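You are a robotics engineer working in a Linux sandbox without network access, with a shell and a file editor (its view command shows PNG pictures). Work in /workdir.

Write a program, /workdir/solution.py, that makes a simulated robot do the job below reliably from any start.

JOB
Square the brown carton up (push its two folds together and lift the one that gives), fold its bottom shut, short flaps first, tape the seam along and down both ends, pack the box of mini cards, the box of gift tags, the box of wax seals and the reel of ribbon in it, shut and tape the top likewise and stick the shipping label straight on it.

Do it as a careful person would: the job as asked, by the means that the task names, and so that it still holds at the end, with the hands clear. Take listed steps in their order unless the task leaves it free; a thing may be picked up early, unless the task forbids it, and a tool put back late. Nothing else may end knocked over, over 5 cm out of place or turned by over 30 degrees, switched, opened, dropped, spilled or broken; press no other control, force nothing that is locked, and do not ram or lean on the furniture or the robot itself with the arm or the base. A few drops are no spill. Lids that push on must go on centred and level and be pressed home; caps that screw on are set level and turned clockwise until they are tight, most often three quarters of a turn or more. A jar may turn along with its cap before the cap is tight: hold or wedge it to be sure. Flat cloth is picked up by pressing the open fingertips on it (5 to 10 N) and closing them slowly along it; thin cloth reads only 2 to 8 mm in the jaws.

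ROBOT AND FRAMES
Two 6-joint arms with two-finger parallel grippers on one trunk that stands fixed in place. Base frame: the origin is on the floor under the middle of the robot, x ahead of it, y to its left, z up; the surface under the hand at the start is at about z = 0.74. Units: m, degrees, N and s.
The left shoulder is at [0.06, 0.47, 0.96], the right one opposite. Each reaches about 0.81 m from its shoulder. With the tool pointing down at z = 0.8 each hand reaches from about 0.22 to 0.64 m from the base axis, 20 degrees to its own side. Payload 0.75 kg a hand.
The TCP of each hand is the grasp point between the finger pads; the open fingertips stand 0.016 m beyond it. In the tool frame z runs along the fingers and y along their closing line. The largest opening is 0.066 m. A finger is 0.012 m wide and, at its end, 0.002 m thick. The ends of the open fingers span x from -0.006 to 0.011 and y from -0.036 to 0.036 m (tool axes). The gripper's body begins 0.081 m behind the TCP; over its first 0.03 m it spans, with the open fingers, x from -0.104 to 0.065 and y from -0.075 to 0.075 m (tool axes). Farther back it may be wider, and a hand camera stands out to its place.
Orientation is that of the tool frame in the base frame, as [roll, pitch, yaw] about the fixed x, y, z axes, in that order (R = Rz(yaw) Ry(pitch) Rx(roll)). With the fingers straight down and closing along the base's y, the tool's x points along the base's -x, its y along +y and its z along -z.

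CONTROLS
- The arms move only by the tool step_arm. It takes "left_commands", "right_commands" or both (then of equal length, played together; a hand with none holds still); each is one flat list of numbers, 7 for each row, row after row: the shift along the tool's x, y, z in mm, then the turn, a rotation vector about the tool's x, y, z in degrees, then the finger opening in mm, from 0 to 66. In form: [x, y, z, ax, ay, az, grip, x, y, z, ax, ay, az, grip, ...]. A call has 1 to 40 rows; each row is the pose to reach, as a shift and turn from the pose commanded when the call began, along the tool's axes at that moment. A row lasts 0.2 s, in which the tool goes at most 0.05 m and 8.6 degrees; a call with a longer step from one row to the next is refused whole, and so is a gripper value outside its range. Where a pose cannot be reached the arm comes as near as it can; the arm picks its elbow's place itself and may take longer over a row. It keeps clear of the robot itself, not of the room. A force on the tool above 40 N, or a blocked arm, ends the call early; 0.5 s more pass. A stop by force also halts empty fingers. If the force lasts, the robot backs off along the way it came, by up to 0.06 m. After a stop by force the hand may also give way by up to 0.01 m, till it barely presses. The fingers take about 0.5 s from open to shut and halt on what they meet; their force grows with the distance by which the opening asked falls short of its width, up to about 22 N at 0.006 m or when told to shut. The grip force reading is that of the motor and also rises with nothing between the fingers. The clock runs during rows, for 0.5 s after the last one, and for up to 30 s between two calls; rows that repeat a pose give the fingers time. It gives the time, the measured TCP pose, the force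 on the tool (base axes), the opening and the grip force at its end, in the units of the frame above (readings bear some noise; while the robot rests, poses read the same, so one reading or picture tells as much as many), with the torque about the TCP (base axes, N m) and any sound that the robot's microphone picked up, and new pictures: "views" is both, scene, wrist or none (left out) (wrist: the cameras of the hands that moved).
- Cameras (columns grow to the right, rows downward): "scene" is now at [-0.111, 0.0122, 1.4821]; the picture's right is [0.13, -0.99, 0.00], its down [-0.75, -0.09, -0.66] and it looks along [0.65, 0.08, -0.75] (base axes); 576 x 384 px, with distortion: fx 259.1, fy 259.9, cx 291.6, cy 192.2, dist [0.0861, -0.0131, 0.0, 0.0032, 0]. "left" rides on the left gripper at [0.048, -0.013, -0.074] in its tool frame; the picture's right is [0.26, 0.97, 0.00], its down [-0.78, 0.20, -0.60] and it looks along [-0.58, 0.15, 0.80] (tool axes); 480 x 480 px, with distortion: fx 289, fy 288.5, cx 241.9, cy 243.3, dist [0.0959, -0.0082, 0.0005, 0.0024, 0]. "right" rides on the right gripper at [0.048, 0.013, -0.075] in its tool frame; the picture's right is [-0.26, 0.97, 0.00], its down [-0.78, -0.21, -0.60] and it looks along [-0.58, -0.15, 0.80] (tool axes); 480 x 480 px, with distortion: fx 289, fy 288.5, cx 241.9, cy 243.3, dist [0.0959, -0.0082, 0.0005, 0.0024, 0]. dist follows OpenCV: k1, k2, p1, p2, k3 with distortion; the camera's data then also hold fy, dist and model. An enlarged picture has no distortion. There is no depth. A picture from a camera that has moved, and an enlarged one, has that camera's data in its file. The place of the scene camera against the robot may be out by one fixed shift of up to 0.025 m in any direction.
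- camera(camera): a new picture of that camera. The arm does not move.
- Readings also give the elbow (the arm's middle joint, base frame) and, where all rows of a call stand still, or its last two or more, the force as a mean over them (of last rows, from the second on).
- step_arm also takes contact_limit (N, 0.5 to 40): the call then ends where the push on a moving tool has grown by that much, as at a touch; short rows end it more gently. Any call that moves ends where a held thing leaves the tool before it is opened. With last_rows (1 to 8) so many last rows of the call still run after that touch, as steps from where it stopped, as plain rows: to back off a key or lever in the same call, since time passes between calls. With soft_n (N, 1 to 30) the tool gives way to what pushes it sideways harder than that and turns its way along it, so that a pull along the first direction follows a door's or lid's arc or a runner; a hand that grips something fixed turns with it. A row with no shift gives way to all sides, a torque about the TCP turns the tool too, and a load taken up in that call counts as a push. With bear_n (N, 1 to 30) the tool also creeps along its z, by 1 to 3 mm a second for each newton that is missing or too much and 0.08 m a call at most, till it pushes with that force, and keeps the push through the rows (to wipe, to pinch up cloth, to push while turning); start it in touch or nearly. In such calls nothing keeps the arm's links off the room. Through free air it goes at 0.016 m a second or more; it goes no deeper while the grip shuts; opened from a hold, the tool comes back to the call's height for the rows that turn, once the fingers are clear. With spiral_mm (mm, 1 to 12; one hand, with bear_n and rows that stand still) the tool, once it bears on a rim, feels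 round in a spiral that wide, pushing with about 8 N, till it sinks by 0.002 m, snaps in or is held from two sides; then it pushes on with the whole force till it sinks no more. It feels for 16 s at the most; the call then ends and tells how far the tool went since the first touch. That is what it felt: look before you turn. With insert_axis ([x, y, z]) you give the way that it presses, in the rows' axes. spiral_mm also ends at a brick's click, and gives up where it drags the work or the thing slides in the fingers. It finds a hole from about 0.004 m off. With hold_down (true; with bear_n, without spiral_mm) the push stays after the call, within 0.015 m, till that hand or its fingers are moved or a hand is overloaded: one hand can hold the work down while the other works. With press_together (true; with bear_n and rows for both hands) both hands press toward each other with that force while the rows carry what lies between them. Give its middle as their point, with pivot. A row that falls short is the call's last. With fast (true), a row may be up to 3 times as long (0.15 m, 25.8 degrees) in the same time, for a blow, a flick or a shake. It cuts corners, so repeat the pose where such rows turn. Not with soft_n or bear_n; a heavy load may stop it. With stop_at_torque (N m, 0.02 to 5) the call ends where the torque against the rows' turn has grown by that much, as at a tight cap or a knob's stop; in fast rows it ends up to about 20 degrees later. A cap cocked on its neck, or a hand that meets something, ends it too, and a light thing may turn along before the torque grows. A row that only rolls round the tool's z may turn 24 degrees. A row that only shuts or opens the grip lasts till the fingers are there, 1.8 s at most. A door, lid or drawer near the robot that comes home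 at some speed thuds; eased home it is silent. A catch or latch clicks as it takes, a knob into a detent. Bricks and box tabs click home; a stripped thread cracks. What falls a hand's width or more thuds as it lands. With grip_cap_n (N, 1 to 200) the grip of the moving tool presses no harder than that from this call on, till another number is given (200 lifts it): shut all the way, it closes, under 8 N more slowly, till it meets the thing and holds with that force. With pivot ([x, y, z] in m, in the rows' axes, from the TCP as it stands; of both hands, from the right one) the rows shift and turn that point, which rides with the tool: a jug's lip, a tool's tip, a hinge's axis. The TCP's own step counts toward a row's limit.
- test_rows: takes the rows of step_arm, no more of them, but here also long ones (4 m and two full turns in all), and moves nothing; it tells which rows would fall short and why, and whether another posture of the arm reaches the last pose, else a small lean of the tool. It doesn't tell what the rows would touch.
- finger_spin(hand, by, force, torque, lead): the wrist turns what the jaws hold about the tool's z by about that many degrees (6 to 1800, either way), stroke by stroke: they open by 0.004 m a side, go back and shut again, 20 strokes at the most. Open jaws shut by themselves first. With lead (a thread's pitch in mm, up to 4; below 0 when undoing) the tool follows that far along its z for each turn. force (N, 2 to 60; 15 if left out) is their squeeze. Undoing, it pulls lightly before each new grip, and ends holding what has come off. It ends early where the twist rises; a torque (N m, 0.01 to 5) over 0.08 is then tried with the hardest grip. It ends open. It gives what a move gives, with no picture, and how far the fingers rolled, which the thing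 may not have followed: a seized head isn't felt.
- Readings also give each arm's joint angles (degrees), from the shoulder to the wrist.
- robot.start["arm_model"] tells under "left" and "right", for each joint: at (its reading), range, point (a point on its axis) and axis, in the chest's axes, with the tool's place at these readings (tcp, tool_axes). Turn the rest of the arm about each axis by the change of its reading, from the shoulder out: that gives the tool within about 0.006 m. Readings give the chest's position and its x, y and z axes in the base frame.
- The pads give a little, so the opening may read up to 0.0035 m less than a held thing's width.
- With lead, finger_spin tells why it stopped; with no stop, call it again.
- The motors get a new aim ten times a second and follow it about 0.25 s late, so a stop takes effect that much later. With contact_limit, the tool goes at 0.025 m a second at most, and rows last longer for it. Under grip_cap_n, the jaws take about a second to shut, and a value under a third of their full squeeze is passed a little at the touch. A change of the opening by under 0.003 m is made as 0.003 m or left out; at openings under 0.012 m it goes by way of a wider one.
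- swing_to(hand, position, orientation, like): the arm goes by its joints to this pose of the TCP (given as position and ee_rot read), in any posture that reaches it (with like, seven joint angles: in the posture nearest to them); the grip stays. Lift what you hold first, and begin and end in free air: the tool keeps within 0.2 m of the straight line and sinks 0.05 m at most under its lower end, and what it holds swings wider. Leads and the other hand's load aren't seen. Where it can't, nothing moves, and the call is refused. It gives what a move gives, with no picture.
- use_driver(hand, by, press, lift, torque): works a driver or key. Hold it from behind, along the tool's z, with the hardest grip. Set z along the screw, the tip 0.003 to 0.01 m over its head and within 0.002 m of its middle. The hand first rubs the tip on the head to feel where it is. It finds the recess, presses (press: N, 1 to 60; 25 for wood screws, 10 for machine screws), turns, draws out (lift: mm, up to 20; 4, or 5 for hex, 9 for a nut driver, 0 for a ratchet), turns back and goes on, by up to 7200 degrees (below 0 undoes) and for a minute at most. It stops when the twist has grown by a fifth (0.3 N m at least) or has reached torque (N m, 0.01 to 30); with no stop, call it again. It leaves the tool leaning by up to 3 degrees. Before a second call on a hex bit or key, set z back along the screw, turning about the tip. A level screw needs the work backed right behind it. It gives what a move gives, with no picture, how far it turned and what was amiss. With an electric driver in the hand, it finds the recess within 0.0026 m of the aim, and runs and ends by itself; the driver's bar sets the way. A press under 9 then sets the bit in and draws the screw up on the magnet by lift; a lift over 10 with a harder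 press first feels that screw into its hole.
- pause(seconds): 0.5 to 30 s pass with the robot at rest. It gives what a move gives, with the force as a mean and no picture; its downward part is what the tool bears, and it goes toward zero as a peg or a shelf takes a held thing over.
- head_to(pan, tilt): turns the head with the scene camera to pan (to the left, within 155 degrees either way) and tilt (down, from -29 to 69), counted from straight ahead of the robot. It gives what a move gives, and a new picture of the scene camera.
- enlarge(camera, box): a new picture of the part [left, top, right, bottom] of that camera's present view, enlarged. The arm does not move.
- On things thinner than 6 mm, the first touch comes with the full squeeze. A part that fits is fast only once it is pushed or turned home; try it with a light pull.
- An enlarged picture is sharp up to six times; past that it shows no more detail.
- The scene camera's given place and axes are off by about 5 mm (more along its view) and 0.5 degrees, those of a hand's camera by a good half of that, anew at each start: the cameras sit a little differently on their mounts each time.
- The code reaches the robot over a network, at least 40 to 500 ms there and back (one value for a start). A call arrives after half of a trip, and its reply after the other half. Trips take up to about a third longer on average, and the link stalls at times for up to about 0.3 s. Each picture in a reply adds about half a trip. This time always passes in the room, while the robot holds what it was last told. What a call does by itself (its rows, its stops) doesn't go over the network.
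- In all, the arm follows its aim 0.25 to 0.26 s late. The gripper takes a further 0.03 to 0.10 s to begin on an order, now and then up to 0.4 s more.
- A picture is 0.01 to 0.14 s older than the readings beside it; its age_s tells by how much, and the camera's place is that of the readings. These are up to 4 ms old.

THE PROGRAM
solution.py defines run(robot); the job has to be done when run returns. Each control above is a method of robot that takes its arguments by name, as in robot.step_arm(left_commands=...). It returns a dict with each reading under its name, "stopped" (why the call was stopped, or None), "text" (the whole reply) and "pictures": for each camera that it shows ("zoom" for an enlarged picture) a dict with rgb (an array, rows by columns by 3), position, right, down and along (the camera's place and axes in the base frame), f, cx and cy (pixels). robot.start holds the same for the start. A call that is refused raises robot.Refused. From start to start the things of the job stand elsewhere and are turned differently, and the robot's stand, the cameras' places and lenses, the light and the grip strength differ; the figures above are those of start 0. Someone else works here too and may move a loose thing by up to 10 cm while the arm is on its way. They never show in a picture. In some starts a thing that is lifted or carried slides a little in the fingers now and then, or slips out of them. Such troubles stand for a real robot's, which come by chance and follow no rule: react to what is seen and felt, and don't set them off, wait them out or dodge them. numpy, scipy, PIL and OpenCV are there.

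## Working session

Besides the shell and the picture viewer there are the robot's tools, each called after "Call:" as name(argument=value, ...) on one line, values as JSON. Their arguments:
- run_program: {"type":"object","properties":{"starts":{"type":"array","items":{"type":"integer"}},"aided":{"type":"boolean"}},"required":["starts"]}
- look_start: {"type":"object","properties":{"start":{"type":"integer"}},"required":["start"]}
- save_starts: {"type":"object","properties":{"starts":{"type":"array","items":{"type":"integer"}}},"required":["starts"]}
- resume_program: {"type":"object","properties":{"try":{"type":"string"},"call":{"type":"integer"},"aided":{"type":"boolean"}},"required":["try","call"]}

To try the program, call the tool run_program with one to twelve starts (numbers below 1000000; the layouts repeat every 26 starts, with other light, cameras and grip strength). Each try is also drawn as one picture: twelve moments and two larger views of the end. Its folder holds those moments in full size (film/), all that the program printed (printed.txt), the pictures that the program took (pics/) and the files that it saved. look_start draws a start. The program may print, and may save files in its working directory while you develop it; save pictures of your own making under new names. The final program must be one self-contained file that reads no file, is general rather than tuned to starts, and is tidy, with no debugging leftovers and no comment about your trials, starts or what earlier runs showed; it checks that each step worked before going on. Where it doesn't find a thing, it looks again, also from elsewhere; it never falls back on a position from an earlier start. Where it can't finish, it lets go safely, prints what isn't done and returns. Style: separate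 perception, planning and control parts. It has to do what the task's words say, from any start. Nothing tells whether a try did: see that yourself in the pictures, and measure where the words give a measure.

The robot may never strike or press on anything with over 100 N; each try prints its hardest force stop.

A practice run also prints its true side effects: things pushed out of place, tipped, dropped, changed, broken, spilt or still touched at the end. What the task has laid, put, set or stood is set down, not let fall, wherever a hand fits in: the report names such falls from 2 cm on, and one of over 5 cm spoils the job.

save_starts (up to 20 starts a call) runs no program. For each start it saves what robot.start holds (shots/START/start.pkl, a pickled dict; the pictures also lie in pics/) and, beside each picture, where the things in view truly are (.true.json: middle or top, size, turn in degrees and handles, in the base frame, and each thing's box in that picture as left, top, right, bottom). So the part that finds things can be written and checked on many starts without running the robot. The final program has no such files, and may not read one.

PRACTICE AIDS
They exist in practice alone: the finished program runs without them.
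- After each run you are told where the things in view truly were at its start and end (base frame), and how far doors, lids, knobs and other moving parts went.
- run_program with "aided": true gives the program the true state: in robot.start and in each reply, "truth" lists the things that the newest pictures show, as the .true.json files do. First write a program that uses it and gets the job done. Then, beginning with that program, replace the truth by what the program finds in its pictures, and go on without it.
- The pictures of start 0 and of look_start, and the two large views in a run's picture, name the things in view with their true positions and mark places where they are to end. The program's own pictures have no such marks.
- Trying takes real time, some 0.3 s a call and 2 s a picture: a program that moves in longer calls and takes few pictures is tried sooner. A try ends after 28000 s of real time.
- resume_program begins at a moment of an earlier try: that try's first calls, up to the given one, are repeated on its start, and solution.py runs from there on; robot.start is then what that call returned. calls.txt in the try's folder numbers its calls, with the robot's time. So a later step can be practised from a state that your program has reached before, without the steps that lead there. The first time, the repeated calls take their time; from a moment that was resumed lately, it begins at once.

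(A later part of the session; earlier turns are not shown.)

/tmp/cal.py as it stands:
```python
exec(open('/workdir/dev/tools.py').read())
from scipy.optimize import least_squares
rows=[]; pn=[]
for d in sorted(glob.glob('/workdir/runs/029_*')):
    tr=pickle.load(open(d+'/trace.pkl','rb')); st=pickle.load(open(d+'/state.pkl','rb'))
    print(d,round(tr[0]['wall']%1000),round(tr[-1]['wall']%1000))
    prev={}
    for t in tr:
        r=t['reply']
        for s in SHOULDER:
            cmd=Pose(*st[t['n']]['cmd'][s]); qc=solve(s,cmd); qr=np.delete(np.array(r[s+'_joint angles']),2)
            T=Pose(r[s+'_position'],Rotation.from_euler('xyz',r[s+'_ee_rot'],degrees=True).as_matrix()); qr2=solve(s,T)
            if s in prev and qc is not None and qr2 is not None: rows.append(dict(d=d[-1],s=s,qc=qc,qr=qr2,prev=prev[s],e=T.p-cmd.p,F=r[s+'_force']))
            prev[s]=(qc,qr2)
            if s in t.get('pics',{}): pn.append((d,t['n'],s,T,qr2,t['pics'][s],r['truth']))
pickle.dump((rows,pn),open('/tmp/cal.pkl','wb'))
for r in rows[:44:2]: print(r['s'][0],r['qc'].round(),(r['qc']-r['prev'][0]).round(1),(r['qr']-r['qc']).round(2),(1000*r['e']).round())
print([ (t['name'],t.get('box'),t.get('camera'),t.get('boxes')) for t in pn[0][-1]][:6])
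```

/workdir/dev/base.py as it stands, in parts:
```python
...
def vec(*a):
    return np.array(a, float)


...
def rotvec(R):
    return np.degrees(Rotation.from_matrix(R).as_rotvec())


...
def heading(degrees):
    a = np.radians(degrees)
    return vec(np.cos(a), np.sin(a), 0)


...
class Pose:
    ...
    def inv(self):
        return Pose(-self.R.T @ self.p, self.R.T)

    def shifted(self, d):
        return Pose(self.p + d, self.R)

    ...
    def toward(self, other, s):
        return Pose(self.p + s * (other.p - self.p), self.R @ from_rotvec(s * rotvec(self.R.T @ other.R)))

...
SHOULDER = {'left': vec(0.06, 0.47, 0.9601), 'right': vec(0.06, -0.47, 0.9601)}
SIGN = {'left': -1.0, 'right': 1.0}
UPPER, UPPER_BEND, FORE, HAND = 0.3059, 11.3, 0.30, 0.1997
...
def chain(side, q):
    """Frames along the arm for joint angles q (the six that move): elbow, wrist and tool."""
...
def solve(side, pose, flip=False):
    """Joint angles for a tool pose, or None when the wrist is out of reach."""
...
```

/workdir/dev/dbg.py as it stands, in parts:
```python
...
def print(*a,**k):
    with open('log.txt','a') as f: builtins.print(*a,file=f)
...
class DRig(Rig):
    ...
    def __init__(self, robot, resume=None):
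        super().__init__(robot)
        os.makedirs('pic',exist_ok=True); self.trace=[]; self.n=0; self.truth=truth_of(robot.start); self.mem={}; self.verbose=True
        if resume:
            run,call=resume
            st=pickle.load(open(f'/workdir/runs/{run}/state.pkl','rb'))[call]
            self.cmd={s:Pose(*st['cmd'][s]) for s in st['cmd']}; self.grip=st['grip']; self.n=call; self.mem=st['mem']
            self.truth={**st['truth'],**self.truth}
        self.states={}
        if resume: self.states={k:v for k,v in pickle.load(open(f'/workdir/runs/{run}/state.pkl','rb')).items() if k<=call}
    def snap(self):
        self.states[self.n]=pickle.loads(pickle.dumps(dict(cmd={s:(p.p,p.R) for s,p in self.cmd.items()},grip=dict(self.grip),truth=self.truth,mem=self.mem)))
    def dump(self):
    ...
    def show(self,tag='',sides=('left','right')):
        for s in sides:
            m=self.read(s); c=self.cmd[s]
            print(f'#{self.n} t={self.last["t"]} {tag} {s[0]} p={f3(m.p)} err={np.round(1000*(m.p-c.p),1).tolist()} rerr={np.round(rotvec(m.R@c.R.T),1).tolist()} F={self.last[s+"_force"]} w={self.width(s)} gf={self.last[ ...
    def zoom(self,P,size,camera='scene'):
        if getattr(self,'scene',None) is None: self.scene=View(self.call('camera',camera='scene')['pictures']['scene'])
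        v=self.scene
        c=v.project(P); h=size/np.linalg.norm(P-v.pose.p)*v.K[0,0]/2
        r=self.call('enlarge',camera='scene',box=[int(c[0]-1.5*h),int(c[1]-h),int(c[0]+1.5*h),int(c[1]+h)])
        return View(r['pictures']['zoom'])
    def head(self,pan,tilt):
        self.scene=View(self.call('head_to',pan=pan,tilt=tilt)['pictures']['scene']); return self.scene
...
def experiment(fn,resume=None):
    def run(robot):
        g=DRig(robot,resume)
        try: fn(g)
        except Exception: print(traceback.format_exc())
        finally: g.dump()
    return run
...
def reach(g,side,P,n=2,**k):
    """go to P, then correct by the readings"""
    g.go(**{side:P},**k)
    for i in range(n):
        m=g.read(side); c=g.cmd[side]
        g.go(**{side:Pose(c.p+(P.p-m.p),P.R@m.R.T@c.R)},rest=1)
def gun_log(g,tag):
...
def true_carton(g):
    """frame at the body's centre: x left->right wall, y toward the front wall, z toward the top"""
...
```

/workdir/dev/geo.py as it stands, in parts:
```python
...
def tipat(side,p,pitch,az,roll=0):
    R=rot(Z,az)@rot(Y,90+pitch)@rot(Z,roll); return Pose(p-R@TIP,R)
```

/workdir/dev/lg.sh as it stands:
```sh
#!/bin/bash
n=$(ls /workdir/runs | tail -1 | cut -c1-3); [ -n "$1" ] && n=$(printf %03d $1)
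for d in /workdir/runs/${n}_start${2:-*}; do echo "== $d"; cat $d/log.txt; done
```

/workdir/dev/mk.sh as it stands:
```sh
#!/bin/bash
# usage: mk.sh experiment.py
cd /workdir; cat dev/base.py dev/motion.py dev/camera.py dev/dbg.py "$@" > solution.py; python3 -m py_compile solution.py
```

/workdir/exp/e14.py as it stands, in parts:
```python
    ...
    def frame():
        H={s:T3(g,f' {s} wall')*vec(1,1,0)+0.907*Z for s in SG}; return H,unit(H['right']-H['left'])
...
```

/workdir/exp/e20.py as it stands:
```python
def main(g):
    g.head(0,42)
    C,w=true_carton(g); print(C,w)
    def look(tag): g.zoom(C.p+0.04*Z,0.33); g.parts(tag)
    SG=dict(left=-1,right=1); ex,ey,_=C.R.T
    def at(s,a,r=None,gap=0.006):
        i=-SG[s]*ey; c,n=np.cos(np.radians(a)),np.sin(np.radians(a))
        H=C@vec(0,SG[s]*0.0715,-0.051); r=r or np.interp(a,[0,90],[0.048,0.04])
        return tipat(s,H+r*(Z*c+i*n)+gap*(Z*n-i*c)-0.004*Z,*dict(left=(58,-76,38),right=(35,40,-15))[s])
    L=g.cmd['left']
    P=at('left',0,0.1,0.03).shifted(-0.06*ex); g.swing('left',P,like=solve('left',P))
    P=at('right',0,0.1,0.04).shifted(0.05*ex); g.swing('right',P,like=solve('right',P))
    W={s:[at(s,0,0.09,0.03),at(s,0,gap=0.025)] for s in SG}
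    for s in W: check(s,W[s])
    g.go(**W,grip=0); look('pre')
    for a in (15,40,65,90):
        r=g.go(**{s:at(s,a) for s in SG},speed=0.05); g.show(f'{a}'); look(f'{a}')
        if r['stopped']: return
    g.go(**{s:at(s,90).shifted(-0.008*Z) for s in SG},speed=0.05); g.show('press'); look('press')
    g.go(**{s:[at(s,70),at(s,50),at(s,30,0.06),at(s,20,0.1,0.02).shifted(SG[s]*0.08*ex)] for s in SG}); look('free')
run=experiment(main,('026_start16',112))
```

View /workdir/out/m.png

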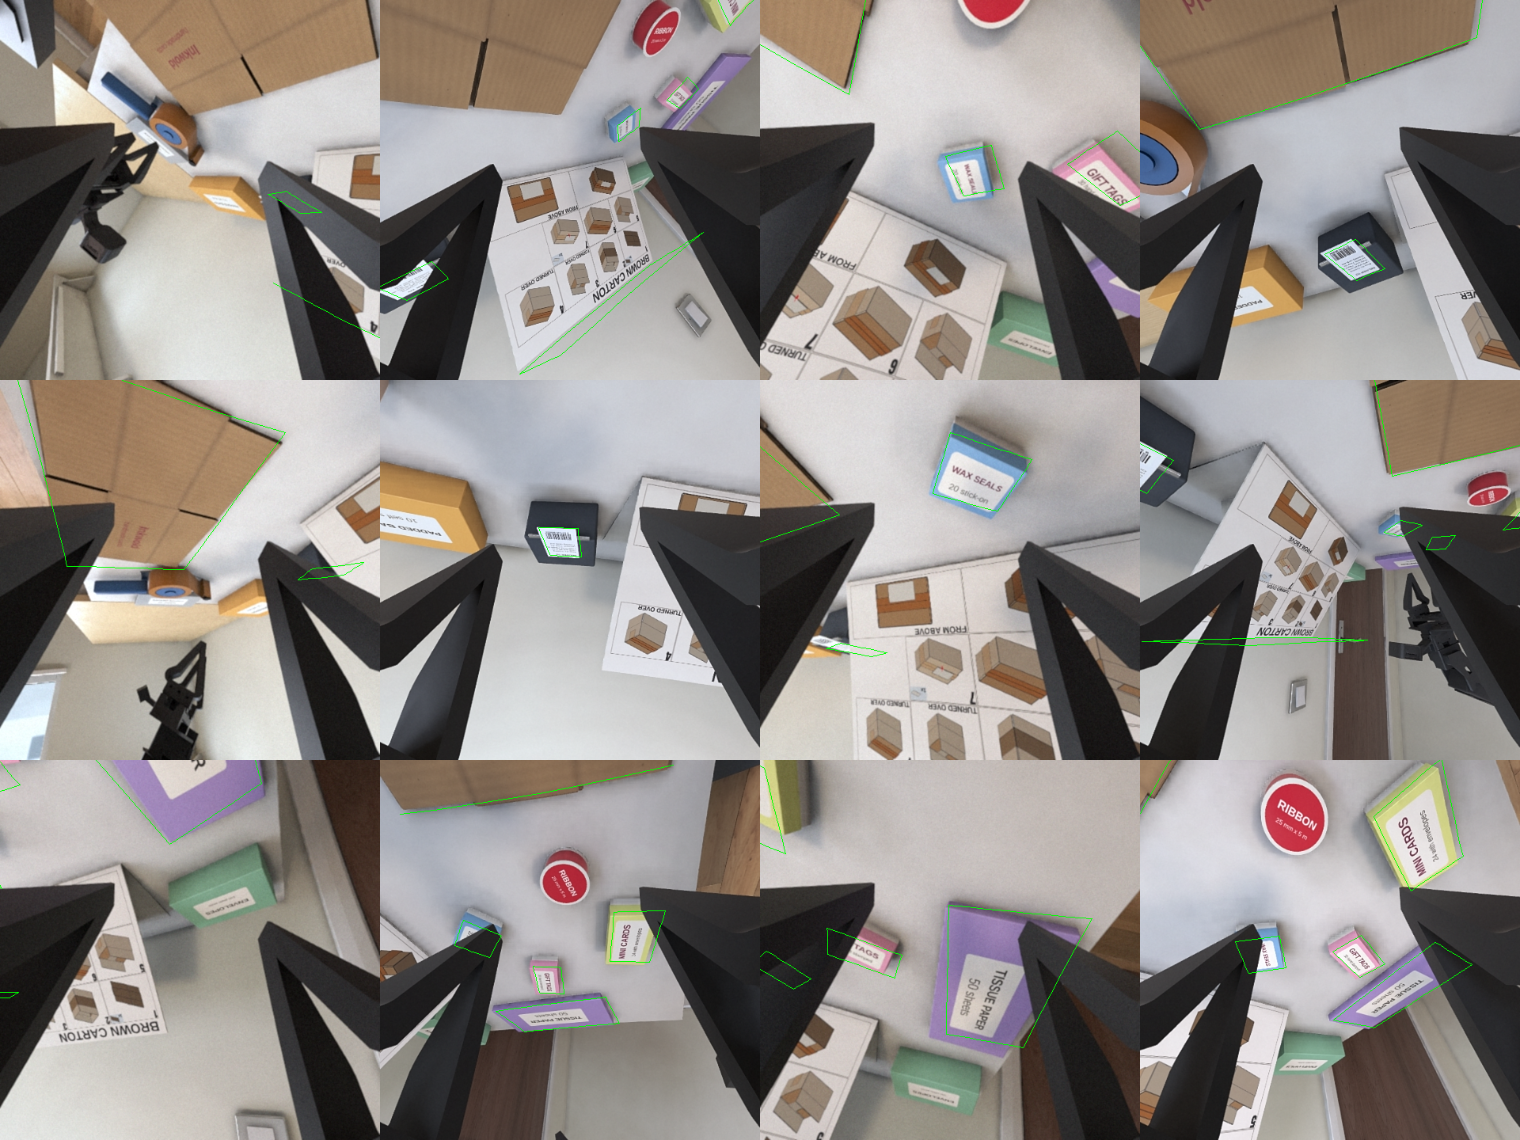

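```bash
cd /workdir
cat > dev/motion.py <<'E'
class Arm:
    """Turns the pose that is wanted of one arm into the pose to command, allowing for its sag and friction."""

    def __init__(self, side, pose):
        self.side = side
        self.reset(pose)
        self.trim = Pose(np.zeros(3))

    def reset(self, pose):
        self.goal = self.sent = pose
        self.joints, self.drag = None, np.zeros(2)

    def aim(self, goal):
        pose = Pose(goal.p + self.trim.p, self.trim.R @ goal.R)
        w = pose.p - HAND * pose.R[:, 2] - SHOULDER[self.side]
        pose = pose.shifted(w * min(0.0, STRETCH / np.linalg.norm(w) - 1))
        q = solve(self.side, pose)
        if self.joints is not None:
            self.drag = np.clip(self.drag + (q - self.joints)[1:3] / 0.2, -1, 1)
        self.joints = q
        elbow, wrist, _ = chain(self.side, q)
        out = heading(SIGN[self.side] * q[0])
        load = (5.3 * (elbow - SHOULDER[self.side]) + 7.3 * (0.38 * elbow + 0.62 * wrist - SHOULDER[self.side])
                + 7.4 * (wrist + 0.11 * pose.R[:, 2] - SHOULDER[self.side])) @ out
        lead = vec(0.55 + 0.07 * abs(load), 0.45) * self.drag - vec(0.085 * load, 0.05)
        return chain(self.side, q + vec(0, *lead, 0, 0, 0))[2]


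class Rig:
    """The robot, with the wanted pose of each hand kept in the base frame."""

    def __init__(self, robot):
        self.robot = robot
        self.last = robot.start
        self.arm = {s: Arm(s, self.read(s)) for s in SHOULDER}
        self.grip = {s: 1000 * self.last[s + '_grip_width'] for s in SHOULDER}

    @property
    def cmd(self):
        return {s: a.goal for s, a in self.arm.items()}

    def read(self, side):
        R = Rotation.from_euler('xyz', self.last[side + '_ee_rot'], degrees=True).as_matrix()
        return Pose(self.last[side + '_position'], R)

    def joints(self, side):
        return np.delete(np.array(self.last[side + '_joint angles'], float), 2)

    def force(self, side):
        return np.array(self.last[side + '_force'], float)

    def width(self, side):
        return self.last[side + '_grip_width']

    def call(self, name, **args):
        reply = getattr(self.robot, name)(**args)
        if 'left_position' in reply:
            self.last = reply
        return reply

    def swing(self, side, pose, like=None):
        arm = self.arm[side]
        arm.trim, arm.joints = Pose(np.zeros(3)), self.joints(side)
        sent = arm.aim(pose)
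        like = solve(side, sent) if like is None else like
        reply = self.call('swing_to', hand=side, position=[float(v) for v in sent.p],
                          orientation=[float(v) for v in Rotation.from_matrix(sent.R).as_euler('xyz', degrees=True)],
                          like=[float(v) for v in np.insert(like, 2, 0.0)])
        arm.goal, arm.sent = pose, sent
        return reply

    def play(self, tracks, **options):
        """Sends rows: tracks maps a side to a list of (pose, opening), one for each row."""
        rows, sent = [], {s: self.arm[s].sent for s in tracks}
        for step in zip(*tracks.values()):
            aims = {s: self.arm[s].aim(pose) for s, (pose, _) in zip(tracks, step)}
            parts = int(max(max(np.linalg.norm(aims[s].p - sent[s].p) / 0.047,
                                np.linalg.norm(rotvec(aims[s].R @ sent[s].R.T)) / 8.2) for s in aims)) + 1
            rows += [{s: (sent[s].toward(aims[s], k / parts), *row) for s, row in zip(tracks, step)}
                     for k in range(1, parts + 1)]
            sent = aims
        for i in range(0, len(rows), 40):
            args = {}
            for s in tracks:
                back, flat = self.arm[s].sent.inv(), []
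                for pose, _, grip in (row[s] for row in rows[i:i + 40]):
                    d = back @ pose
                    flat += [*(1000 * d.p), *rotvec(d.R), np.clip(grip, 0, 66)]
                args[s + '_commands'] = [round(float(v), 3) for v in flat]
            reply = self.call('step_arm', **args, **options)
            for s, row in rows[i:i + 40][-1].items():
                self.arm[s].sent, self.arm[s].goal, self.grip[s] = row
            if 'out of reach' in reply['text']:
                raise RuntimeError('out of reach')
            if reply['stopped']:
                for s in tracks:
                    self.arm[s].reset(self.read(s))
                    self.arm[s].trim = Pose(np.zeros(3))
                break
        return reply

    def go(self, left=None, right=None, speed=0.15, spin=35.0, grip=None, rest=0, **options):
        """Moves one or both hands through way points, which are reached together."""
        ways = {s: (w if isinstance(w, list) else [w]) for s, w in (('left', left), ('right', right)) if w is not None}
        grips = {s: (grip.get(s) if isinstance(grip, dict) else grip) for s in ways}
        grips = {s: self.grip[s] if g is None else g for s, g in grips.items()}
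        legs = max(len(w) for w in ways.values())
        ways = {s: [self.arm[s].goal] + w + [w[-1]] * (legs - len(w)) for s, w in ways.items()}
        cost = [max(max(np.linalg.norm(w[i + 1].p - w[i].p) / (0.2 * speed),
                        np.linalg.norm(rotvec(w[i].R.T @ w[i + 1].R)) / (0.2 * spin), 1e-3) for w in ways.values())
                for i in range(legs)]
        if min(cost) > 0.999 or legs == 1:
            stops = np.concatenate([i + np.arange(1, np.ceil(c) + 1) / np.ceil(c) for i, c in enumerate(cost)])
        else:
            total = np.concatenate([[0], np.cumsum(cost)])
            stops = np.interp(np.linspace(0, total[-1], int(np.ceil(total[-1])) + 1)[1:], total, np.arange(legs + 1))
        stops = list(stops) + [legs] * rest
        tracks = {}
        for s, w in ways.items():
            at = [min(int(t), legs - 1) for t in stops]
            tracks[s] = [(w[i].toward(w[i + 1], t - i), grips[s]) for i, t in zip(at, stops)]
        return self.play(tracks, **options)

    def settle(self, *sides):
        """In free air: takes what the hands still lack of their goals into the trim, and makes it up."""
        for s in sides:
            arm, now = self.arm[s], self.read(s)
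            arm.trim = Pose(arm.trim.p + arm.goal.p - now.p, arm.goal.R @ now.R.T @ arm.trim.R)
        return self.play({s: [(self.arm[s].goal, self.grip[s])] for s in sides})

    def jaws(self, side, opening, **options):
        return self.play({side: [(self.arm[side].goal, opening)] * 2}, **options)
E
echo "STRETCH = 0.598" >> dev/base.py
python3 - <<'E'
s=open('/workdir/dev/dbg.py').read()
s=s.replace("""            self.cmd={s:Pose(*st['cmd'][s]) for s in st['cmd']}; self.grip""","""            for s in st['cmd']:
                self.arm[s].reset(Pose(*st['cmd'][s]))
                if 'arm' in st:
                    a=st['arm'][s]; A=self.arm[s]; A.sent=Pose(*a[0]); A.trim=Pose(*a[1]); A.joints,A.drag=a[2:4]
            self.grip""")
s=s.replace("grip=dict(self.grip),","arm={s:((a.sent.p,a.sent.R),(a.trim.p,a.trim.R),a.joints,a.drag) for s,a in self.arm.items()},grip=dict(self.grip),")
s=s.replace("""    for i in range(n):
        m=g.read(side); c=g.cmd[side]
        g.go(**{side:Pose(c.p+(P.p-m.p),P.R@m.R.T@c.R)},rest=1)""","    for i in range(n): g.settle(side)")
open('/workdir/dev/dbg.py','w').write(s)
s=open('/workdir/exp/e20.py').read()
s=s.replace("g.go(**W,grip=0); look('pre')","g.go(**{s:W[s][0] for s in W},grip=0); g.show('a'); g.settle(*SG); g.show('b'); g.go(**{s:W[s][1] for s in W}); g.show('c'); look('pre')")
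open('/workdir/exp/e20.py','w').write(s)
E
dev/mk.sh exp/e20.py
```

```text
(no output)
```

Call:
resume_program(try="026_start16", call=112, aided=true)

```text
start 16: the program ran to its end; ended at 171 s after 19 calls; force stops 0; side effects: none; picture: runs/030_start16/film.png
truly, at the start (base frame, m): brown carton middle [0.44, 0.0, 0.741], turned -90.0 degrees; box of mini cards middle [0.299, 0.243, 0.757], turned -88.0 degrees; brown carton inside top [0.395, 0.0, 0.813], turned -90.0 degrees; box of gift tags middle [0.345, 0.384, 0.754], turned -103.0 degrees; box of wax seals middle [0.606, 0.231, 0.755], turned -131.0 degrees; reel of ribbon middle [0.492, 0.278, 0.754], turned -41.0 degrees; shipping label middle [0.648, -0.27, 0.815], turned -90.0 degrees; brown carton back bottom flap middle [0.355, -0.14, 0.75], turned to 0.0 degrees (shut 90.0, open 0.0); brown carton front bottom flap middle [0.355, 0.0, 0.741], turned to 0.0 degrees (shut 90.0, open 0.0); brown carton back wall middle [0.44, -0.14, 0.75], turned to 178.0 degrees (shut 90.0, open 0.0); brown carton left bottom flap middle [0.358, 0.03, 0.747], turned to 0.0 degrees (shut 90.0, open 0.0); brown carton left wall middle [0.44, 0.03, 0.747], turned to 2.0 degrees (shut 90.0, open 0.0); brown carton back top flap middle [0.525, -0.14, 0.75], turned to 0.0 degrees (shut 90.0, open 0.0); brown carton front top flap middle [0.525, 0.0, 0.741], turned to 0.0 degrees (shut 90.0, open 0.0); brown carton left top flap middle [0.522, 0.03, 0.747], turned to 0.0 degrees (shut 90.0, open 0.0); blue tape gun middle [0.474, -0.416, 0.769], turned 10.0 degrees
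truly, at the end (base frame, m): brown carton middle [0.349, 0.0, 0.86], turned -91.0 degrees; box of mini cards middle [0.299, 0.243, 0.757], turned -88.0 degrees; brown carton inside top [0.42, -0.002, 0.905], turned -91.0 degrees; box of gift tags middle [0.345, 0.384, 0.754], turned -103.0 degrees; box of wax seals middle [0.606, 0.231, 0.755], turned -131.0 degrees; reel of ribbon middle [0.493, 0.297, 0.754], turned -41.0 degrees; shipping label middle [0.648, -0.27, 0.815], turned -90.0 degrees; brown carton left bottom flap middle [0.42, 0.061, 0.903], turned to 95.7 degrees (shut 90.0, open 0.0); brown carton back bottom flap middle [0.468, -0.009, 0.937], turned to 41.6 degrees (shut 90.0, open 0.0); brown carton front bottom flap middle [0.349, 0.0, 0.946], turned to 0.8 degrees (shut 90.0, open 0.0); brown carton right bottom flap middle [0.42, -0.071, 0.906], turned to 92.1 degrees (shut 90.0, open 0.0); brown carton left wall middle [0.423, 0.097, 0.86], turned to 87.4 degrees (shut 90.0, open 0.0); brown carton right wall middle [0.418, -0.107, 0.86], turned to 87.4 degrees (shut 90.0, open 0.0); brown carton back wall middle [0.492, -0.01, 0.86], turned to 92.6 degrees (shut 90.0, open 0.0); brown carton left top flap middle [0.423, 0.097, 0.778], turned to -0.0 degrees (shut 90.0, open 0.0); brown carton right top flap middle [0.418, -0.107, 0.778], turned to -0.0 degrees (shut 90.0, open 0.0)
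truly, parts that move: brown carton back bottom flap turns from 90 (shut) to 0 (open) degrees: 0 at the start, -1.5 to 79.2 on the way, 41.6 at the end; brown carton front bottom flap turns from 90 (shut) to 0 (open) degrees: 0 at the start, -4.3 to 7.4 on the way, 0.8 at the end; brown carton back wall turns from 90 (shut) to 0 (open) degrees: 178 at the start, 92.6 to 178 on the way, 92.6 at the end; brown carton left bottom flap turns from 90 (shut) to 0 (open) degrees: 0 at the start, 0 to 96.3 on the way, 95.7 at the end; brown carton left wall turns from 90 (shut) to 0 (open) degrees: 2 at the start, 2 to 87.4 on the way, 87.4 at the end; brown carton back top flap turns from 90 (shut) to 0 (open) degrees: 0 at the start, -3.4 to 4.7 on the way, 4.7 at the end; brown carton front top flap turns from 90 (shut) to 0 (open) degrees: 0 at the start, -5.3 to 4.9 on the way, -5.3 at the end; brown carton left top flap turns from 90 (shut) to 0 (open) degrees: 0 at the start, 0 to 0 on the way, -0 at the end
```

```bash
cd /workdir; dev/lg.sh; dev/mm.py 4 0.6 - L7
```

```text
== /workdir/runs/030_start16
P([ 0.4015 -0.0086  0.86  ] z[-0. -0. -1.] x[ 0.04  -0.999  0.   ]) 87.2
#116 t=159.2 a l p=[0.4995, 0.0023, 1.0023] err=[-0.3, 0.6, -9.3] rerr=[0.5, 0.4, -0.0] F=[-20.4, 18.8, -7.0] w=0.0 gf=23.6 q=[42, 46, 34, 18, 74, -74]
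#116 t=159.2 a r p=[0.2904, -0.0214, 1.0003] err=[-0.3, -1.7, -7.9] rerr=[-0.9, 0.5, -0.3] F=[-2.3, -12.4, -1.6] w=0.0 gf=25.4 q=[73, 6, 110, -63, 30, 66]
#117 t=160.1 b l p=[0.5003, 0.0009, 1.0098] err=[0.5, -0.8, -1.8] rerr=[0.3, 0.1, -0.1] F=[-14.0, 12.2, -3.8] w=0.0 gf=23.9 q=[42, 47, 31, 18, 75, -73]
#117 t=160.1 b r p=[0.2905, -0.0191, 1.0059] err=[-0.2, 0.6, -2.3] rerr=[-0.2, 0.0, 0.1] F=[-0.6, 1.3, -6.9] w=0.0 gf=25.1 q=[73, 6, 110, -64, 30, 66]
#118 t=161.2 c l p=[0.4963, 0.0025, 0.9876] err=[1.5, 1.0, 18.0] rerr=[-1.0, -0.9, 0.2] F=[16.9, -13.8, 11.3] w=0.0 gf=23.7 q=[42, 42, 45, 19, 65, -76]
#118 t=161.2 c r p=[0.2934, -0.0189, 0.9664] err=[-2.3, 0.6, 0.2] rerr=[0.0, 0.0, 0.3] F=[-1.3, 2.2, 4.7] w=0.0 gf=25.8 q=[73, 10, 113, -77, 27, 80]
pre carton [0.349, 0.005, 0.86] -96.0 90 Bb=3.0 bw=92.8 lb=96.0 lw=87.2 rb=92.2 rw=87.2
#120 t=162.9 15 l p=[0.4701, 0.0047, 0.9835] err=[6.6, 4.4, 15.3] rerr=[-0.7, -1.2, 0.3] F=[17.4, -10.1, 10.0] w=0.0 gf=24.0 q=[44, 36, 57, 19, 59, -76]
#120 t=162.9 15 r p=[0.3262, -0.0186, 0.9648] err=[-0.7, -0.4, 0.0] rerr=[0.1, -0.3, 0.2] F=[-5.5, -11.2, 1.3] w=0.0 gf=25.2 q=[68, 12, 111, -77, 23, 78]
15 carton [0.343, 0.005, 0.86] -96.0 90 Bb=20.2 Bt=-3.4 bw=92.8 ft=4.9 lb=96.0 lw=87.2 rb=92.2 rw=87.2
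#122 t=164.2 40 l p=[0.4516, 0.0034, 0.9679] err=[5.8, 3.8, 8.4] rerr=[-0.2, -0.8, 0.3] F=[18.1, -12.9, 5.4] w=0.0 gf=24.3 q=[45, 34, 64, 19, 55, -76]
#122 t=164.2 40 r p=[0.3413, -0.0163, 0.9559] err=[-3.3, 1.2, -0.2] rerr=[-0.1, -0.2, 0.6] F=[-7.5, -10.6, 3.5] w=0.0 gf=25.1 q=[66, 14, 109, -79, 21, 78]
40 carton [0.344, 0.004, 0.86] -96.0 90 Bb=41.2 bw=92.8 fb=2.9 ft=3.2 lb=96.0 lw=87.2 rb=92.2 rw=87.2
#124 t=165.5 65 l p=[0.4401, 0.004, 0.9495] err=[6.0, 4.9, 4.6] rerr=[0.1, -0.6, 0.6] F=[17.6, -14.5, 2.5] w=0.0 gf=24.2 q=[46, 33, 69, 19, 51, -76]
#124 t=165.5 65 r p=[0.3488, -0.0115, 0.9433] err=[-7.6, 5.5, 1.9] rerr=[0.3, -0.3, 1.3] F=[-11.2, -10.2, 5.6] w=0.0 gf=25.2 q=[65, 16, 109, -85, 19, 84]
65 carton [0.349, 0.003, 0.86] -96.0 90 Bb=69.3 Bt=2.1 bw=92.8 fb=7.4 lb=96.0 lw=87.2 rb=92.2 rw=87.2
#126 t=166.9 90 l p=[0.4363, 0.0047, 0.9413] err=[6.5, 5.8, 13.7] rerr=[-0.9, -0.7, 1.0] F=[8.9, -3.8, 11.8] w=0.0 gf=24.2 q=[46, 32, 72, 20, 48, -77]
#126 t=166.9 90 r p=[0.3498, -0.0101, 0.9258] err=[-10.8, 6.8, 1.6] rerr=[0.5, -0.3, 1.6] F=[-6.0, 2.5, 5.3] w=0.0 gf=24.9 q=[64, 19, 110, -95, 19, 94]
90 carton [0.354, 0.003, 0.86] -96.0 90 Bb=79.2 Bt=4.2 bw=92.8 fb=-3.7 ft=-3.5 lb=96.0 lw=87.2 rb=92.2 rw=87.2
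#128 t=168.1 press l p=[0.4382, 0.0046, 0.9416] err=[8.4, 5.7, 22.0] rerr=[-1.4, -0.9, 1.5] F=[11.9, -3.4, 22.6] w=0.0 gf=23.8 q=[46, 32, 73, 21, 47, -77]
#128 t=168.1 press r p=[0.3517, -0.0115, 0.922] err=[-8.9, 5.4, 5.8] rerr=[0.3, -0.9, 2.0] F=[-5.7, -2.0, 9.0] w=0.0 gf=25.2 q=[64, 19, 110, -99, 19, 97]
press carton [0.356, 0.002, 0.86] -96.0 90 Bb=78.7 Bt=4.7 bw=92.8 fb=-4.3 ft=-5.3 lb=96.0 lw=87.2 rb=92.2 rw=87.2
free carton [0.349, 0.0, 0.86] -91.0 90 Bb=41.6 bw=92.6 lb=95.7 lw=87.4 rb=92.1 rw=87.4
wall 40 s, sim 170.7
/workdir/runs/030_start16 7 (1380, 460)
```

View /workdir/out/m.png

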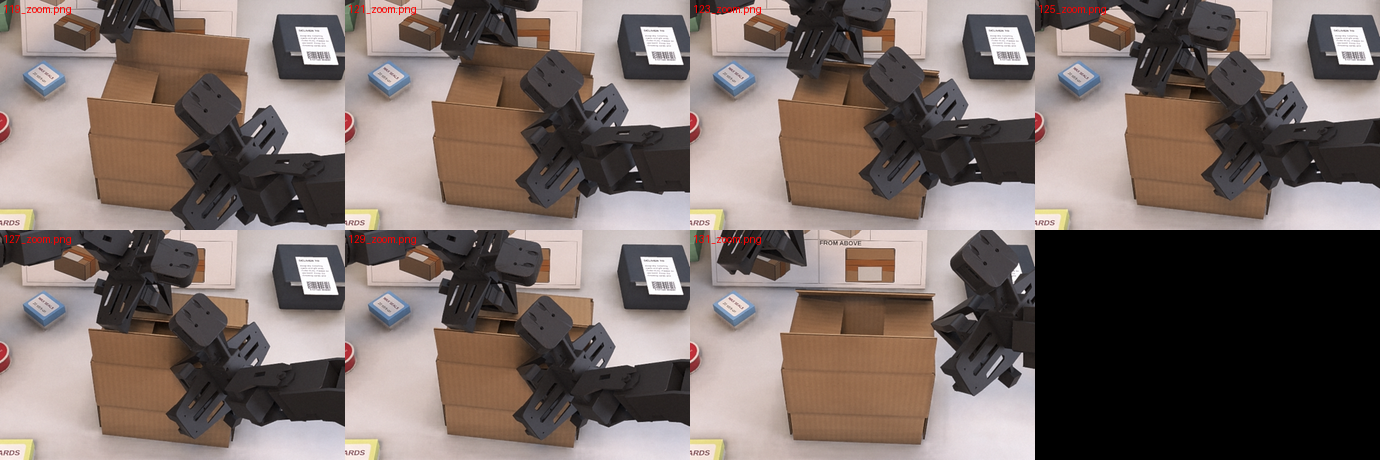

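```bash
cd /workdir; cat > exp/e20.py <<'E'
def main(g):
    g.head(0,42)
    C,w=true_carton(g); print(C,w)
    def look(tag): g.zoom(C.p+0.04*Z,0.33); g.parts(tag)
    SG=dict(left=-1,right=1); ex,ey,_=C.R.T
    def at(s,a,r=None,gap=0.006):
        i=-SG[s]*ey; c,n=np.cos(np.radians(a)),np.sin(np.radians(a))
        H=C@vec(0,SG[s]*0.0715,-0.051); r=r or np.interp(a,[0,90],[0.048,0.04])
        return tipat(s,H+r*(Z*c+i*n)+gap*(Z*n-i*c)-0.002*Z,*dict(left=(56,-78,25),right=(35,40,-15))[s])
    g.go(left=g.cmd['left'].shifted(0.1*Y+0.03*Z),grip=0)
    P=at('left',0,0.12,0.03).shifted(-0.12*ex); g.swing('left',P)
    P=at('right',0,0.12,0.05).shifted(0.1*ex); g.swing('right',P)
    look('swung'); C,w=true_carton(g)
    W={s:[at(s,0,0.1,0.035),at(s,0,gap=0.035)] for s in SG}
    g.go(**W,grip=0); g.show('a'); g.settle(*SG); g.show('b'); look('pre')
    for a in (15,40,65,90):
        r=g.go(**{s:at(s,a) for s in SG},speed=0.05); g.show(f'{a}'); look(f'{a}')
        if r['stopped']: return
    g.go(**{s:at(s,90).shifted(-0.006*Z) for s in SG},speed=0.05); g.show('press'); look('press')
    g.go(**{s:[at(s,70),at(s,50),at(s,30,0.06),at(s,20,0.1,0.02).shifted(SG[s]*0.08*ex)] for s in SG}); look('free')
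run=experiment(main,('026_start16',112))
E
dev/mk.sh exp/e20.py
```

```text
(no output)
```

Call:
resume_program(try="026_start16", call=112, aided=true)

```text
start 16: the program ran to its end; ended at 172 s after 20 calls; force stops 0; side effects: none; picture: runs/031_start16/film.png
truly, at the start (base frame, m): brown carton middle [0.44, 0.0, 0.741], turned -90.0 degrees; box of mini cards middle [0.299, 0.243, 0.757], turned -88.0 degrees; brown carton inside top [0.395, 0.0, 0.813], turned -90.0 degrees; box of gift tags middle [0.345, 0.384, 0.754], turned -103.0 degrees; box of wax seals middle [0.606, 0.231, 0.755], turned -131.0 degrees; reel of ribbon middle [0.492, 0.278, 0.754], turned -41.0 degrees; shipping label middle [0.648, -0.27, 0.815], turned -90.0 degrees; brown carton back bottom flap middle [0.355, -0.14, 0.75], turned to 0.0 degrees (shut 90.0, open 0.0); brown carton front bottom flap middle [0.355, 0.0, 0.741], turned to 0.0 degrees (shut 90.0, open 0.0); brown carton back wall middle [0.44, -0.14, 0.75], turned to 178.0 degrees (shut 90.0, open 0.0); brown carton left bottom flap middle [0.358, 0.03, 0.747], turned to 0.0 degrees (shut 90.0, open 0.0); brown carton left wall middle [0.44, 0.03, 0.747], turned to 2.0 degrees (shut 90.0, open 0.0); brown carton back top flap middle [0.525, -0.14, 0.75], turned to 0.0 degrees (shut 90.0, open 0.0); brown carton front top flap middle [0.525, 0.0, 0.741], turned to 0.0 degrees (shut 90.0, open 0.0); brown carton left top flap middle [0.522, 0.03, 0.747], turned to 0.0 degrees (shut 90.0, open 0.0); blue tape gun middle [0.474, -0.416, 0.769], turned 10.0 degrees
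truly, at the end (base frame, m): brown carton middle [0.348, -0.009, 0.86], turned -85.0 degrees; box of mini cards middle [0.299, 0.243, 0.757], turned -88.0 degrees; brown carton inside top [0.419, -0.003, 0.905], turned -85.0 degrees; box of gift tags middle [0.345, 0.384, 0.754], turned -103.0 degrees; box of wax seals middle [0.606, 0.231, 0.755], turned -131.0 degrees; reel of ribbon middle [0.493, 0.297, 0.754], turned -41.0 degrees; shipping label middle [0.648, -0.27, 0.815], turned -90.0 degrees; brown carton front bottom flap middle [0.352, -0.008, 0.946], turned to 6.6 degrees (shut 90.0, open 0.0); brown carton back bottom flap middle [0.467, -0.005, 0.937], turned to 42.3 degrees (shut 90.0, open 0.0); brown carton left bottom flap middle [0.412, 0.06, 0.903], turned to 95.8 degrees (shut 90.0, open 0.0); brown carton right bottom flap middle [0.426, -0.072, 0.906], turned to 92.1 degrees (shut 90.0, open 0.0); brown carton left wall middle [0.411, 0.096, 0.86], turned to 87.5 degrees (shut 90.0, open 0.0); brown carton back wall middle [0.491, -0.003, 0.86], turned to 92.5 degrees (shut 90.0, open 0.0); brown carton right wall middle [0.427, -0.107, 0.86], turned to 87.5 degrees (shut 90.0, open 0.0); brown carton left top flap middle [0.411, 0.096, 0.778], turned to -0.0 degrees (shut 90.0, open 0.0); brown carton front top flap middle [0.347, -0.009, 0.775], turned to -0.2 degrees (shut 90.0, open 0.0)
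truly, parts that move: brown carton back bottom flap turns from 90 (shut) to 0 (open) degrees: 0 at the start, -1.4 to 84.1 on the way, 42.3 at the end; brown carton front bottom flap turns from 90 (shut) to 0 (open) degrees: 0 at the start, 0 to 22.5 on the way, 6.6 at the end; brown carton back wall turns from 90 (shut) to 0 (open) degrees: 178 at the start, 92.5 to 178 on the way, 92.5 at the end; brown carton left bottom flap turns from 90 (shut) to 0 (open) degrees: 0 at the start, 0 to 96.3 on the way, 95.8 at the end; brown carton left wall turns from 90 (shut) to 0 (open) degrees: 2 at the start, 2 to 87.5 on the way, 87.5 at the end; brown carton back top flap turns from 90 (shut) to 0 (open) degrees: 0 at the start, 0 to 5.6 on the way, 5.6 at the end; brown carton front top flap turns from 90 (shut) to 0 (open) degrees: 0 at the start, -2.9 to 1.2 on the way, -0.2 at the end; brown carton left top flap turns from 90 (shut) to 0 (open) degrees: 0 at the start, 0 to 0 on the way, -0 at the end
```

```bash
cd /workdir; dev/lg.sh; dev/mm.py 4 0.6 - L8
```

```text
== /workdir/runs/031_start16
P([ 0.4015 -0.0086  0.86  ] z[-0. -0. -1.] x[ 0.04  -0.999  0.   ]) 87.2
swung carton [0.33, -0.008, 0.86] -88.0 90 bw=92.8 lb=96.3 lw=87.2 rb=92.2 rw=87.2
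#118 t=161.7 a l p=[0.5038, 0.0047, 0.9551] err=[-1.6, 2.3, -16.4] rerr=[1.5, 1.4, 0.4] F=[24.4, -19.8, 2.4] w=0.0 gf=23.3 q=[40, 46, 45, 22, 65, -67]
#118 t=161.7 a r p=[0.2867, -0.023, 0.9611] err=[1.0, -3.1, -7.1] rerr=[-1.0, 0.1, -0.3] F=[-0.2, 1.4, 4.5] w=0.0 gf=23.0 q=[74, 10, 114, -76, 28, 81]
#119 t=162.6 b l p=[0.5058, 0.0009, 0.9711] err=[0.4, -1.5, -0.4] rerr=[-0.1, -0.2, -0.2] F=[3.8, -3.4, -5.4] w=0.0 gf=23.5 q=[40, 45, 44, 22, 65, -68]
#119 t=162.6 b r p=[0.2851, -0.0189, 0.9684] err=[-0.6, 1.0, 0.2] rerr=[-0.3, 0.2, 0.0] F=[0.6, -0.5, -7.9] w=0.0 gf=23.4 q=[74, 10, 113, -75, 28, 79]
pre carton [0.33, -0.008, 0.86] -88.0 90 bw=92.8 lb=96.3 lw=87.2 rb=92.2 rw=87.2
#121 t=164.5 15 l p=[0.4699, 0.0038, 0.9724] err=[5.7, 3.1, 2.2] rerr=[-0.2, -0.6, -0.1] F=[21.7, -16.3, 2.7] w=0.0 gf=23.5 q=[43, 36, 59, 22, 57, -68]
#121 t=164.5 15 r p=[0.3214, -0.0151, 0.9668] err=[-5.5, 3.1, 0.0] rerr=[0.1, 0.5, 0.5] F=[-8.7, -12.4, 1.4] w=0.0 gf=22.7 q=[68, 12, 110, -74, 23, 75]
15 carton [0.319, -0.014, 0.86] -84.0 90 Bb=7.7 bw=92.8 fb=6.1 lb=96.2 lw=87.2 rb=92.2 rw=87.2
#123 t=165.8 40 l p=[0.4554, 0.005, 0.9665] err=[8.9, 5.0, 5.1] rerr=[-0.4, -0.9, 0.4] F=[20.2, -15.1, 1.7] w=0.0 gf=23.9 q=[44, 34, 65, 22, 53, -68]
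#123 t=165.8 40 r p=[0.3339, -0.0114, 0.9597] err=[-10.7, 6.1, 1.6] rerr=[0.3, 0.5, 1.2] F=[-11.4, -9.9, 5.1] w=0.0 gf=23.0 q=[67, 14, 109, -76, 21, 76]
40 carton [0.327, -0.013, 0.86] -83.0 90 Bb=26.4 Bt=3.1 bw=92.8 fb=13.6 lb=96.2 lw=87.2 rb=92.2 rw=87.2
#125 t=167.1 65 l p=[0.4477, 0.0069, 0.9586] err=[13.0, 7.3, 11.8] rerr=[-0.9, -1.8, 0.7] F=[20.9, -14.0, 2.6] w=0.0 gf=24.3 q=[44, 32, 70, 23, 49, -69]
#125 t=167.1 65 r p=[0.3421, -0.008, 0.9474] err=[-14.3, 9.0, 4.0] rerr=[0.7, 0.5, 1.6] F=[-13.1, -9.7, 7.3] w=0.0 gf=23.4 q=[65, 16, 109, -82, 19, 81]
65 carton [0.333, -0.01, 0.86] -83.0 90 Bb=42.9 Bt=3.7 bw=92.8 fb=22.5 lb=96.1 lw=87.2 rb=92.2 rw=87.2
#127 t=168.4 90 l p=[0.4407, 0.0042, 0.9461] err=[10.2, 4.8, 16.6] rerr=[-1.1, -1.8, 0.6] F=[7.2, -1.4, 7.1] w=0.0 gf=23.9 q=[45, 32, 73, 24, 46, -70]
#127 t=168.4 90 r p=[0.3489, -0.0089, 0.9273] err=[-11.7, 8.0, 1.1] rerr=[0.4, 0.3, 1.6] F=[-5.7, 2.0, 6.4] w=0.0 gf=23.5 q=[65, 19, 109, -91, 18, 90]
90 carton [0.35, -0.005, 0.86] -86.0 90 Bb=73.6 Bt=4.3 bw=92.8 fb=11.8 lb=96.1 lw=87.2 rb=92.1 rw=87.2
#129 t=169.7 press l p=[0.4379, 0.0031, 0.9364] err=[7.4, 3.7, 12.9] rerr=[-1.3, -1.3, 0.2] F=[6.3, 0.8, 10.5] w=0.0 gf=24.1 q=[45, 32, 74, 25, 45, -71]
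#129 t=169.7 press r p=[0.3493, -0.0094, 0.9198] err=[-11.3, 7.5, -0.4] rerr=[0.1, 0.5, 1.7] F=[-5.1, 2.6, 5.6] w=0.0 gf=22.6 q=[64, 19, 109, -94, 18, 93]
press carton [0.352, -0.005, 0.86] -86.0 90 Bb=84.1 Bt=5.6 bw=92.8 fb=5.1 ft=-2.9 lb=96.1 lw=87.2 rb=92.1 rw=87.2
free carton [0.348, -0.009, 0.86] -85.0 90 Bb=42.3 bw=92.5 fb=6.6 lb=95.8 lw=87.5 rb=92.1 rw=87.5
wall 43 s, sim 172.1
/workdir/runs/031_start16 8 (1380, 460)
```

View /workdir/out/m.png

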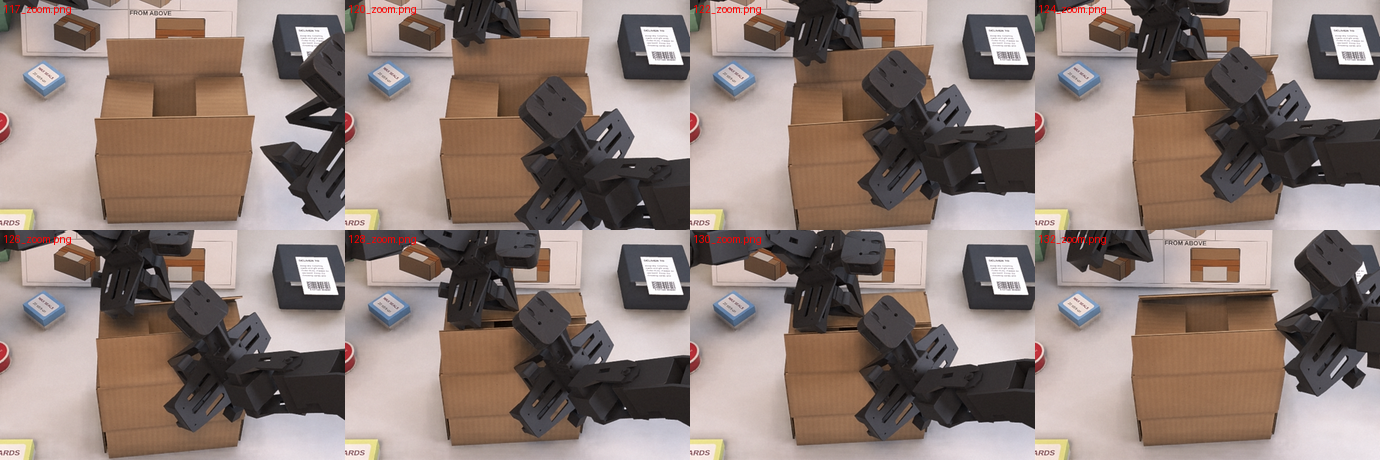

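```bash
cd /workdir; cat > exp/e22.py <<'E'
def main(g):
    g.head(0,42)
    C,w=true_carton(g); print(C,w)
    def look(tag): g.zoom(C.p+0.04*Z,0.33); g.parts(tag)
    SG=dict(left=-1,right=1); ex,ey,_=C.R.T; more=dict(left=0,right=0.008)
    def at(s,x,h):
        H=C@vec(0,SG[s]*0.0715,-0.051)
        return tipat(s,H-SG[s]*ey*(x+more[s]-0.006)+(h+0.002)*Z,*dict(left=(56,-78,25),right=(35,40,-15))[s])
    for x,h in ((0.012,0.052),(0.03,0.046),(0.04,0.036),(0.043,0.02),(0.043,-0.006)):
        r=g.go(**{s:at(s,x,h) for s in SG},speed=0.05); g.show(f'{x} {h}'); look(f'{x} {h}')
        if r['stopped']: return
        for s in SG: more[s]+=0.7*((g.cmd[s].p-g.read(s).p)@(-SG[s]*ey)-(more[s]-(0.008 if s=='right' else 0)))
        print(more)
    g.go(**{s:[at(s,0.04,0.03),at(s,0.02,0.06),at(s,0,0.1).shifted(SG[s]*0.1*ex)] for s in SG}); look('free')
run=experiment(main,('031_start16',120))
E
dev/mk.sh exp/e22.py
```

```text
(no output)
```

Call:
resume_program(try="031_start16", call=120, aided=true)

```text
start 16: the program ran to its end; ended at 175 s after 13 calls; force stops 0; side effects: none; picture: runs/032_start16/film.png
truly, at the start (base frame, m): brown carton middle [0.44, 0.0, 0.741], turned -90.0 degrees; box of mini cards middle [0.299, 0.243, 0.757], turned -88.0 degrees; brown carton inside top [0.395, 0.0, 0.813], turned -90.0 degrees; box of gift tags middle [0.345, 0.384, 0.754], turned -103.0 degrees; box of wax seals middle [0.606, 0.231, 0.755], turned -131.0 degrees; reel of ribbon middle [0.492, 0.278, 0.754], turned -41.0 degrees; shipping label middle [0.648, -0.27, 0.815], turned -90.0 degrees; brown carton back bottom flap middle [0.355, -0.14, 0.75], turned to 0.0 degrees (shut 90.0, open 0.0); brown carton front bottom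 flap middle [0.355, 0.0, 0.741], turned to 0.0 degrees (shut 90.0, open 0.0); brown carton back wall middle [0.44, -0.14, 0.75], turned to 178.0 degrees (shut 90.0, open 0.0); brown carton left bottom flap middle [0.358, 0.03, 0.747], turned to 0.0 degrees (shut 90.0, open 0.0); brown carton left wall middle [0.44, 0.03, 0.747], turned to 2.0 degrees (shut 90.0, open 0.0); brown carton back top flap middle [0.525, -0.14, 0.75], turned to 0.0 degrees (shut 90.0, open 0.0); brown carton front top flap middle [0.525, 0.0, 0.741], turned to 0.0 degrees (shut 90.0, open 0.0); brown carton left top flap middle [0.522, 0.03, 0.747], turned to 0.0 degrees (shut 90.0, open 0.0); blue tape gun middle [0.474, -0.416, 0.769], turned 10.0 degrees
truly, at the end (base frame, m): brown carton middle [0.321, -0.01, 0.86], turned -84.0 degrees; box of mini cards middle [0.299, 0.243, 0.757], turned -88.0 degrees; brown carton inside top [0.392, -0.002, 0.905], turned -84.0 degrees; box of gift tags middle [0.345, 0.384, 0.754], turned -103.0 degrees; box of wax seals middle [0.606, 0.231, 0.755], turned -131.0 degrees; reel of ribbon middle [0.493, 0.297, 0.754], turned -41.0 degrees; shipping label middle [0.648, -0.27, 0.815], turned -90.0 degrees; brown carton back bottom flap middle [0.442, -0.004, 0.938], turned to 38.5 degrees (shut 90.0, open 0.0); brown carton front bottom flap middle [0.346, -0.007, 0.935], turned to 46.3 degrees (shut 90.0, open 0.0); brown carton right bottom flap middle [0.401, -0.071, 0.906], turned to 92.2 degrees (shut 90.0, open 0.0); brown carton left bottom flap middle [0.384, 0.06, 0.903], turned to 96.0 degrees (shut 90.0, open 0.0); brown carton right wall middle [0.403, -0.107, 0.86], turned to 87.2 degrees (shut 90.0, open 0.0); brown carton left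 wall middle [0.381, 0.095, 0.86], turned to 87.2 degrees (shut 90.0, open 0.0); brown carton back wall middle [0.464, -0.001, 0.86], turned to 92.8 degrees (shut 90.0, open 0.0); brown carton right top flap middle [0.403, -0.107, 0.778], turned to -0.0 degrees (shut 90.0, open 0.0); brown carton left top flap middle [0.381, 0.095, 0.778], turned to -0.0 degrees (shut 90.0, open 0.0)
truly, parts that move: brown carton back bottom flap turns from 90 (shut) to 0 (open) degrees: 0 at the start, -1.4 to 78.6 on the way, 38.5 at the end; brown carton front bottom flap turns from 90 (shut) to 0 (open) degrees: 0 at the start, 0 to 90.5 on the way, 46.3 at the end; brown carton back wall turns from 90 (shut) to 0 (open) degrees: 178 at the start, 92 to 178 on the way, 92.8 at the end; brown carton left bottom flap turns from 90 (shut) to 0 (open) degrees: 0 at the start, 0 to 96.3 on the way, 96 at the end; brown carton left wall turns from 90 (shut) to 0 (open) degrees: 2 at the start, 2 to 88 on the way, 87.2 at the end; brown carton back top flap turns from 90 (shut) to 0 (open) degrees: 0 at the start, -3.1 to 0.4 on the way, -3.1 at the end; brown carton front top flap turns from 90 (shut) to 0 (open) degrees: 0 at the start, 0 to 6.2 on the way, 6.2 at the end; brown carton left top flap turns from 90 (shut) to 0 (open) degrees: 0 at the start, 0 to 0 on the way, -0 at the end
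```

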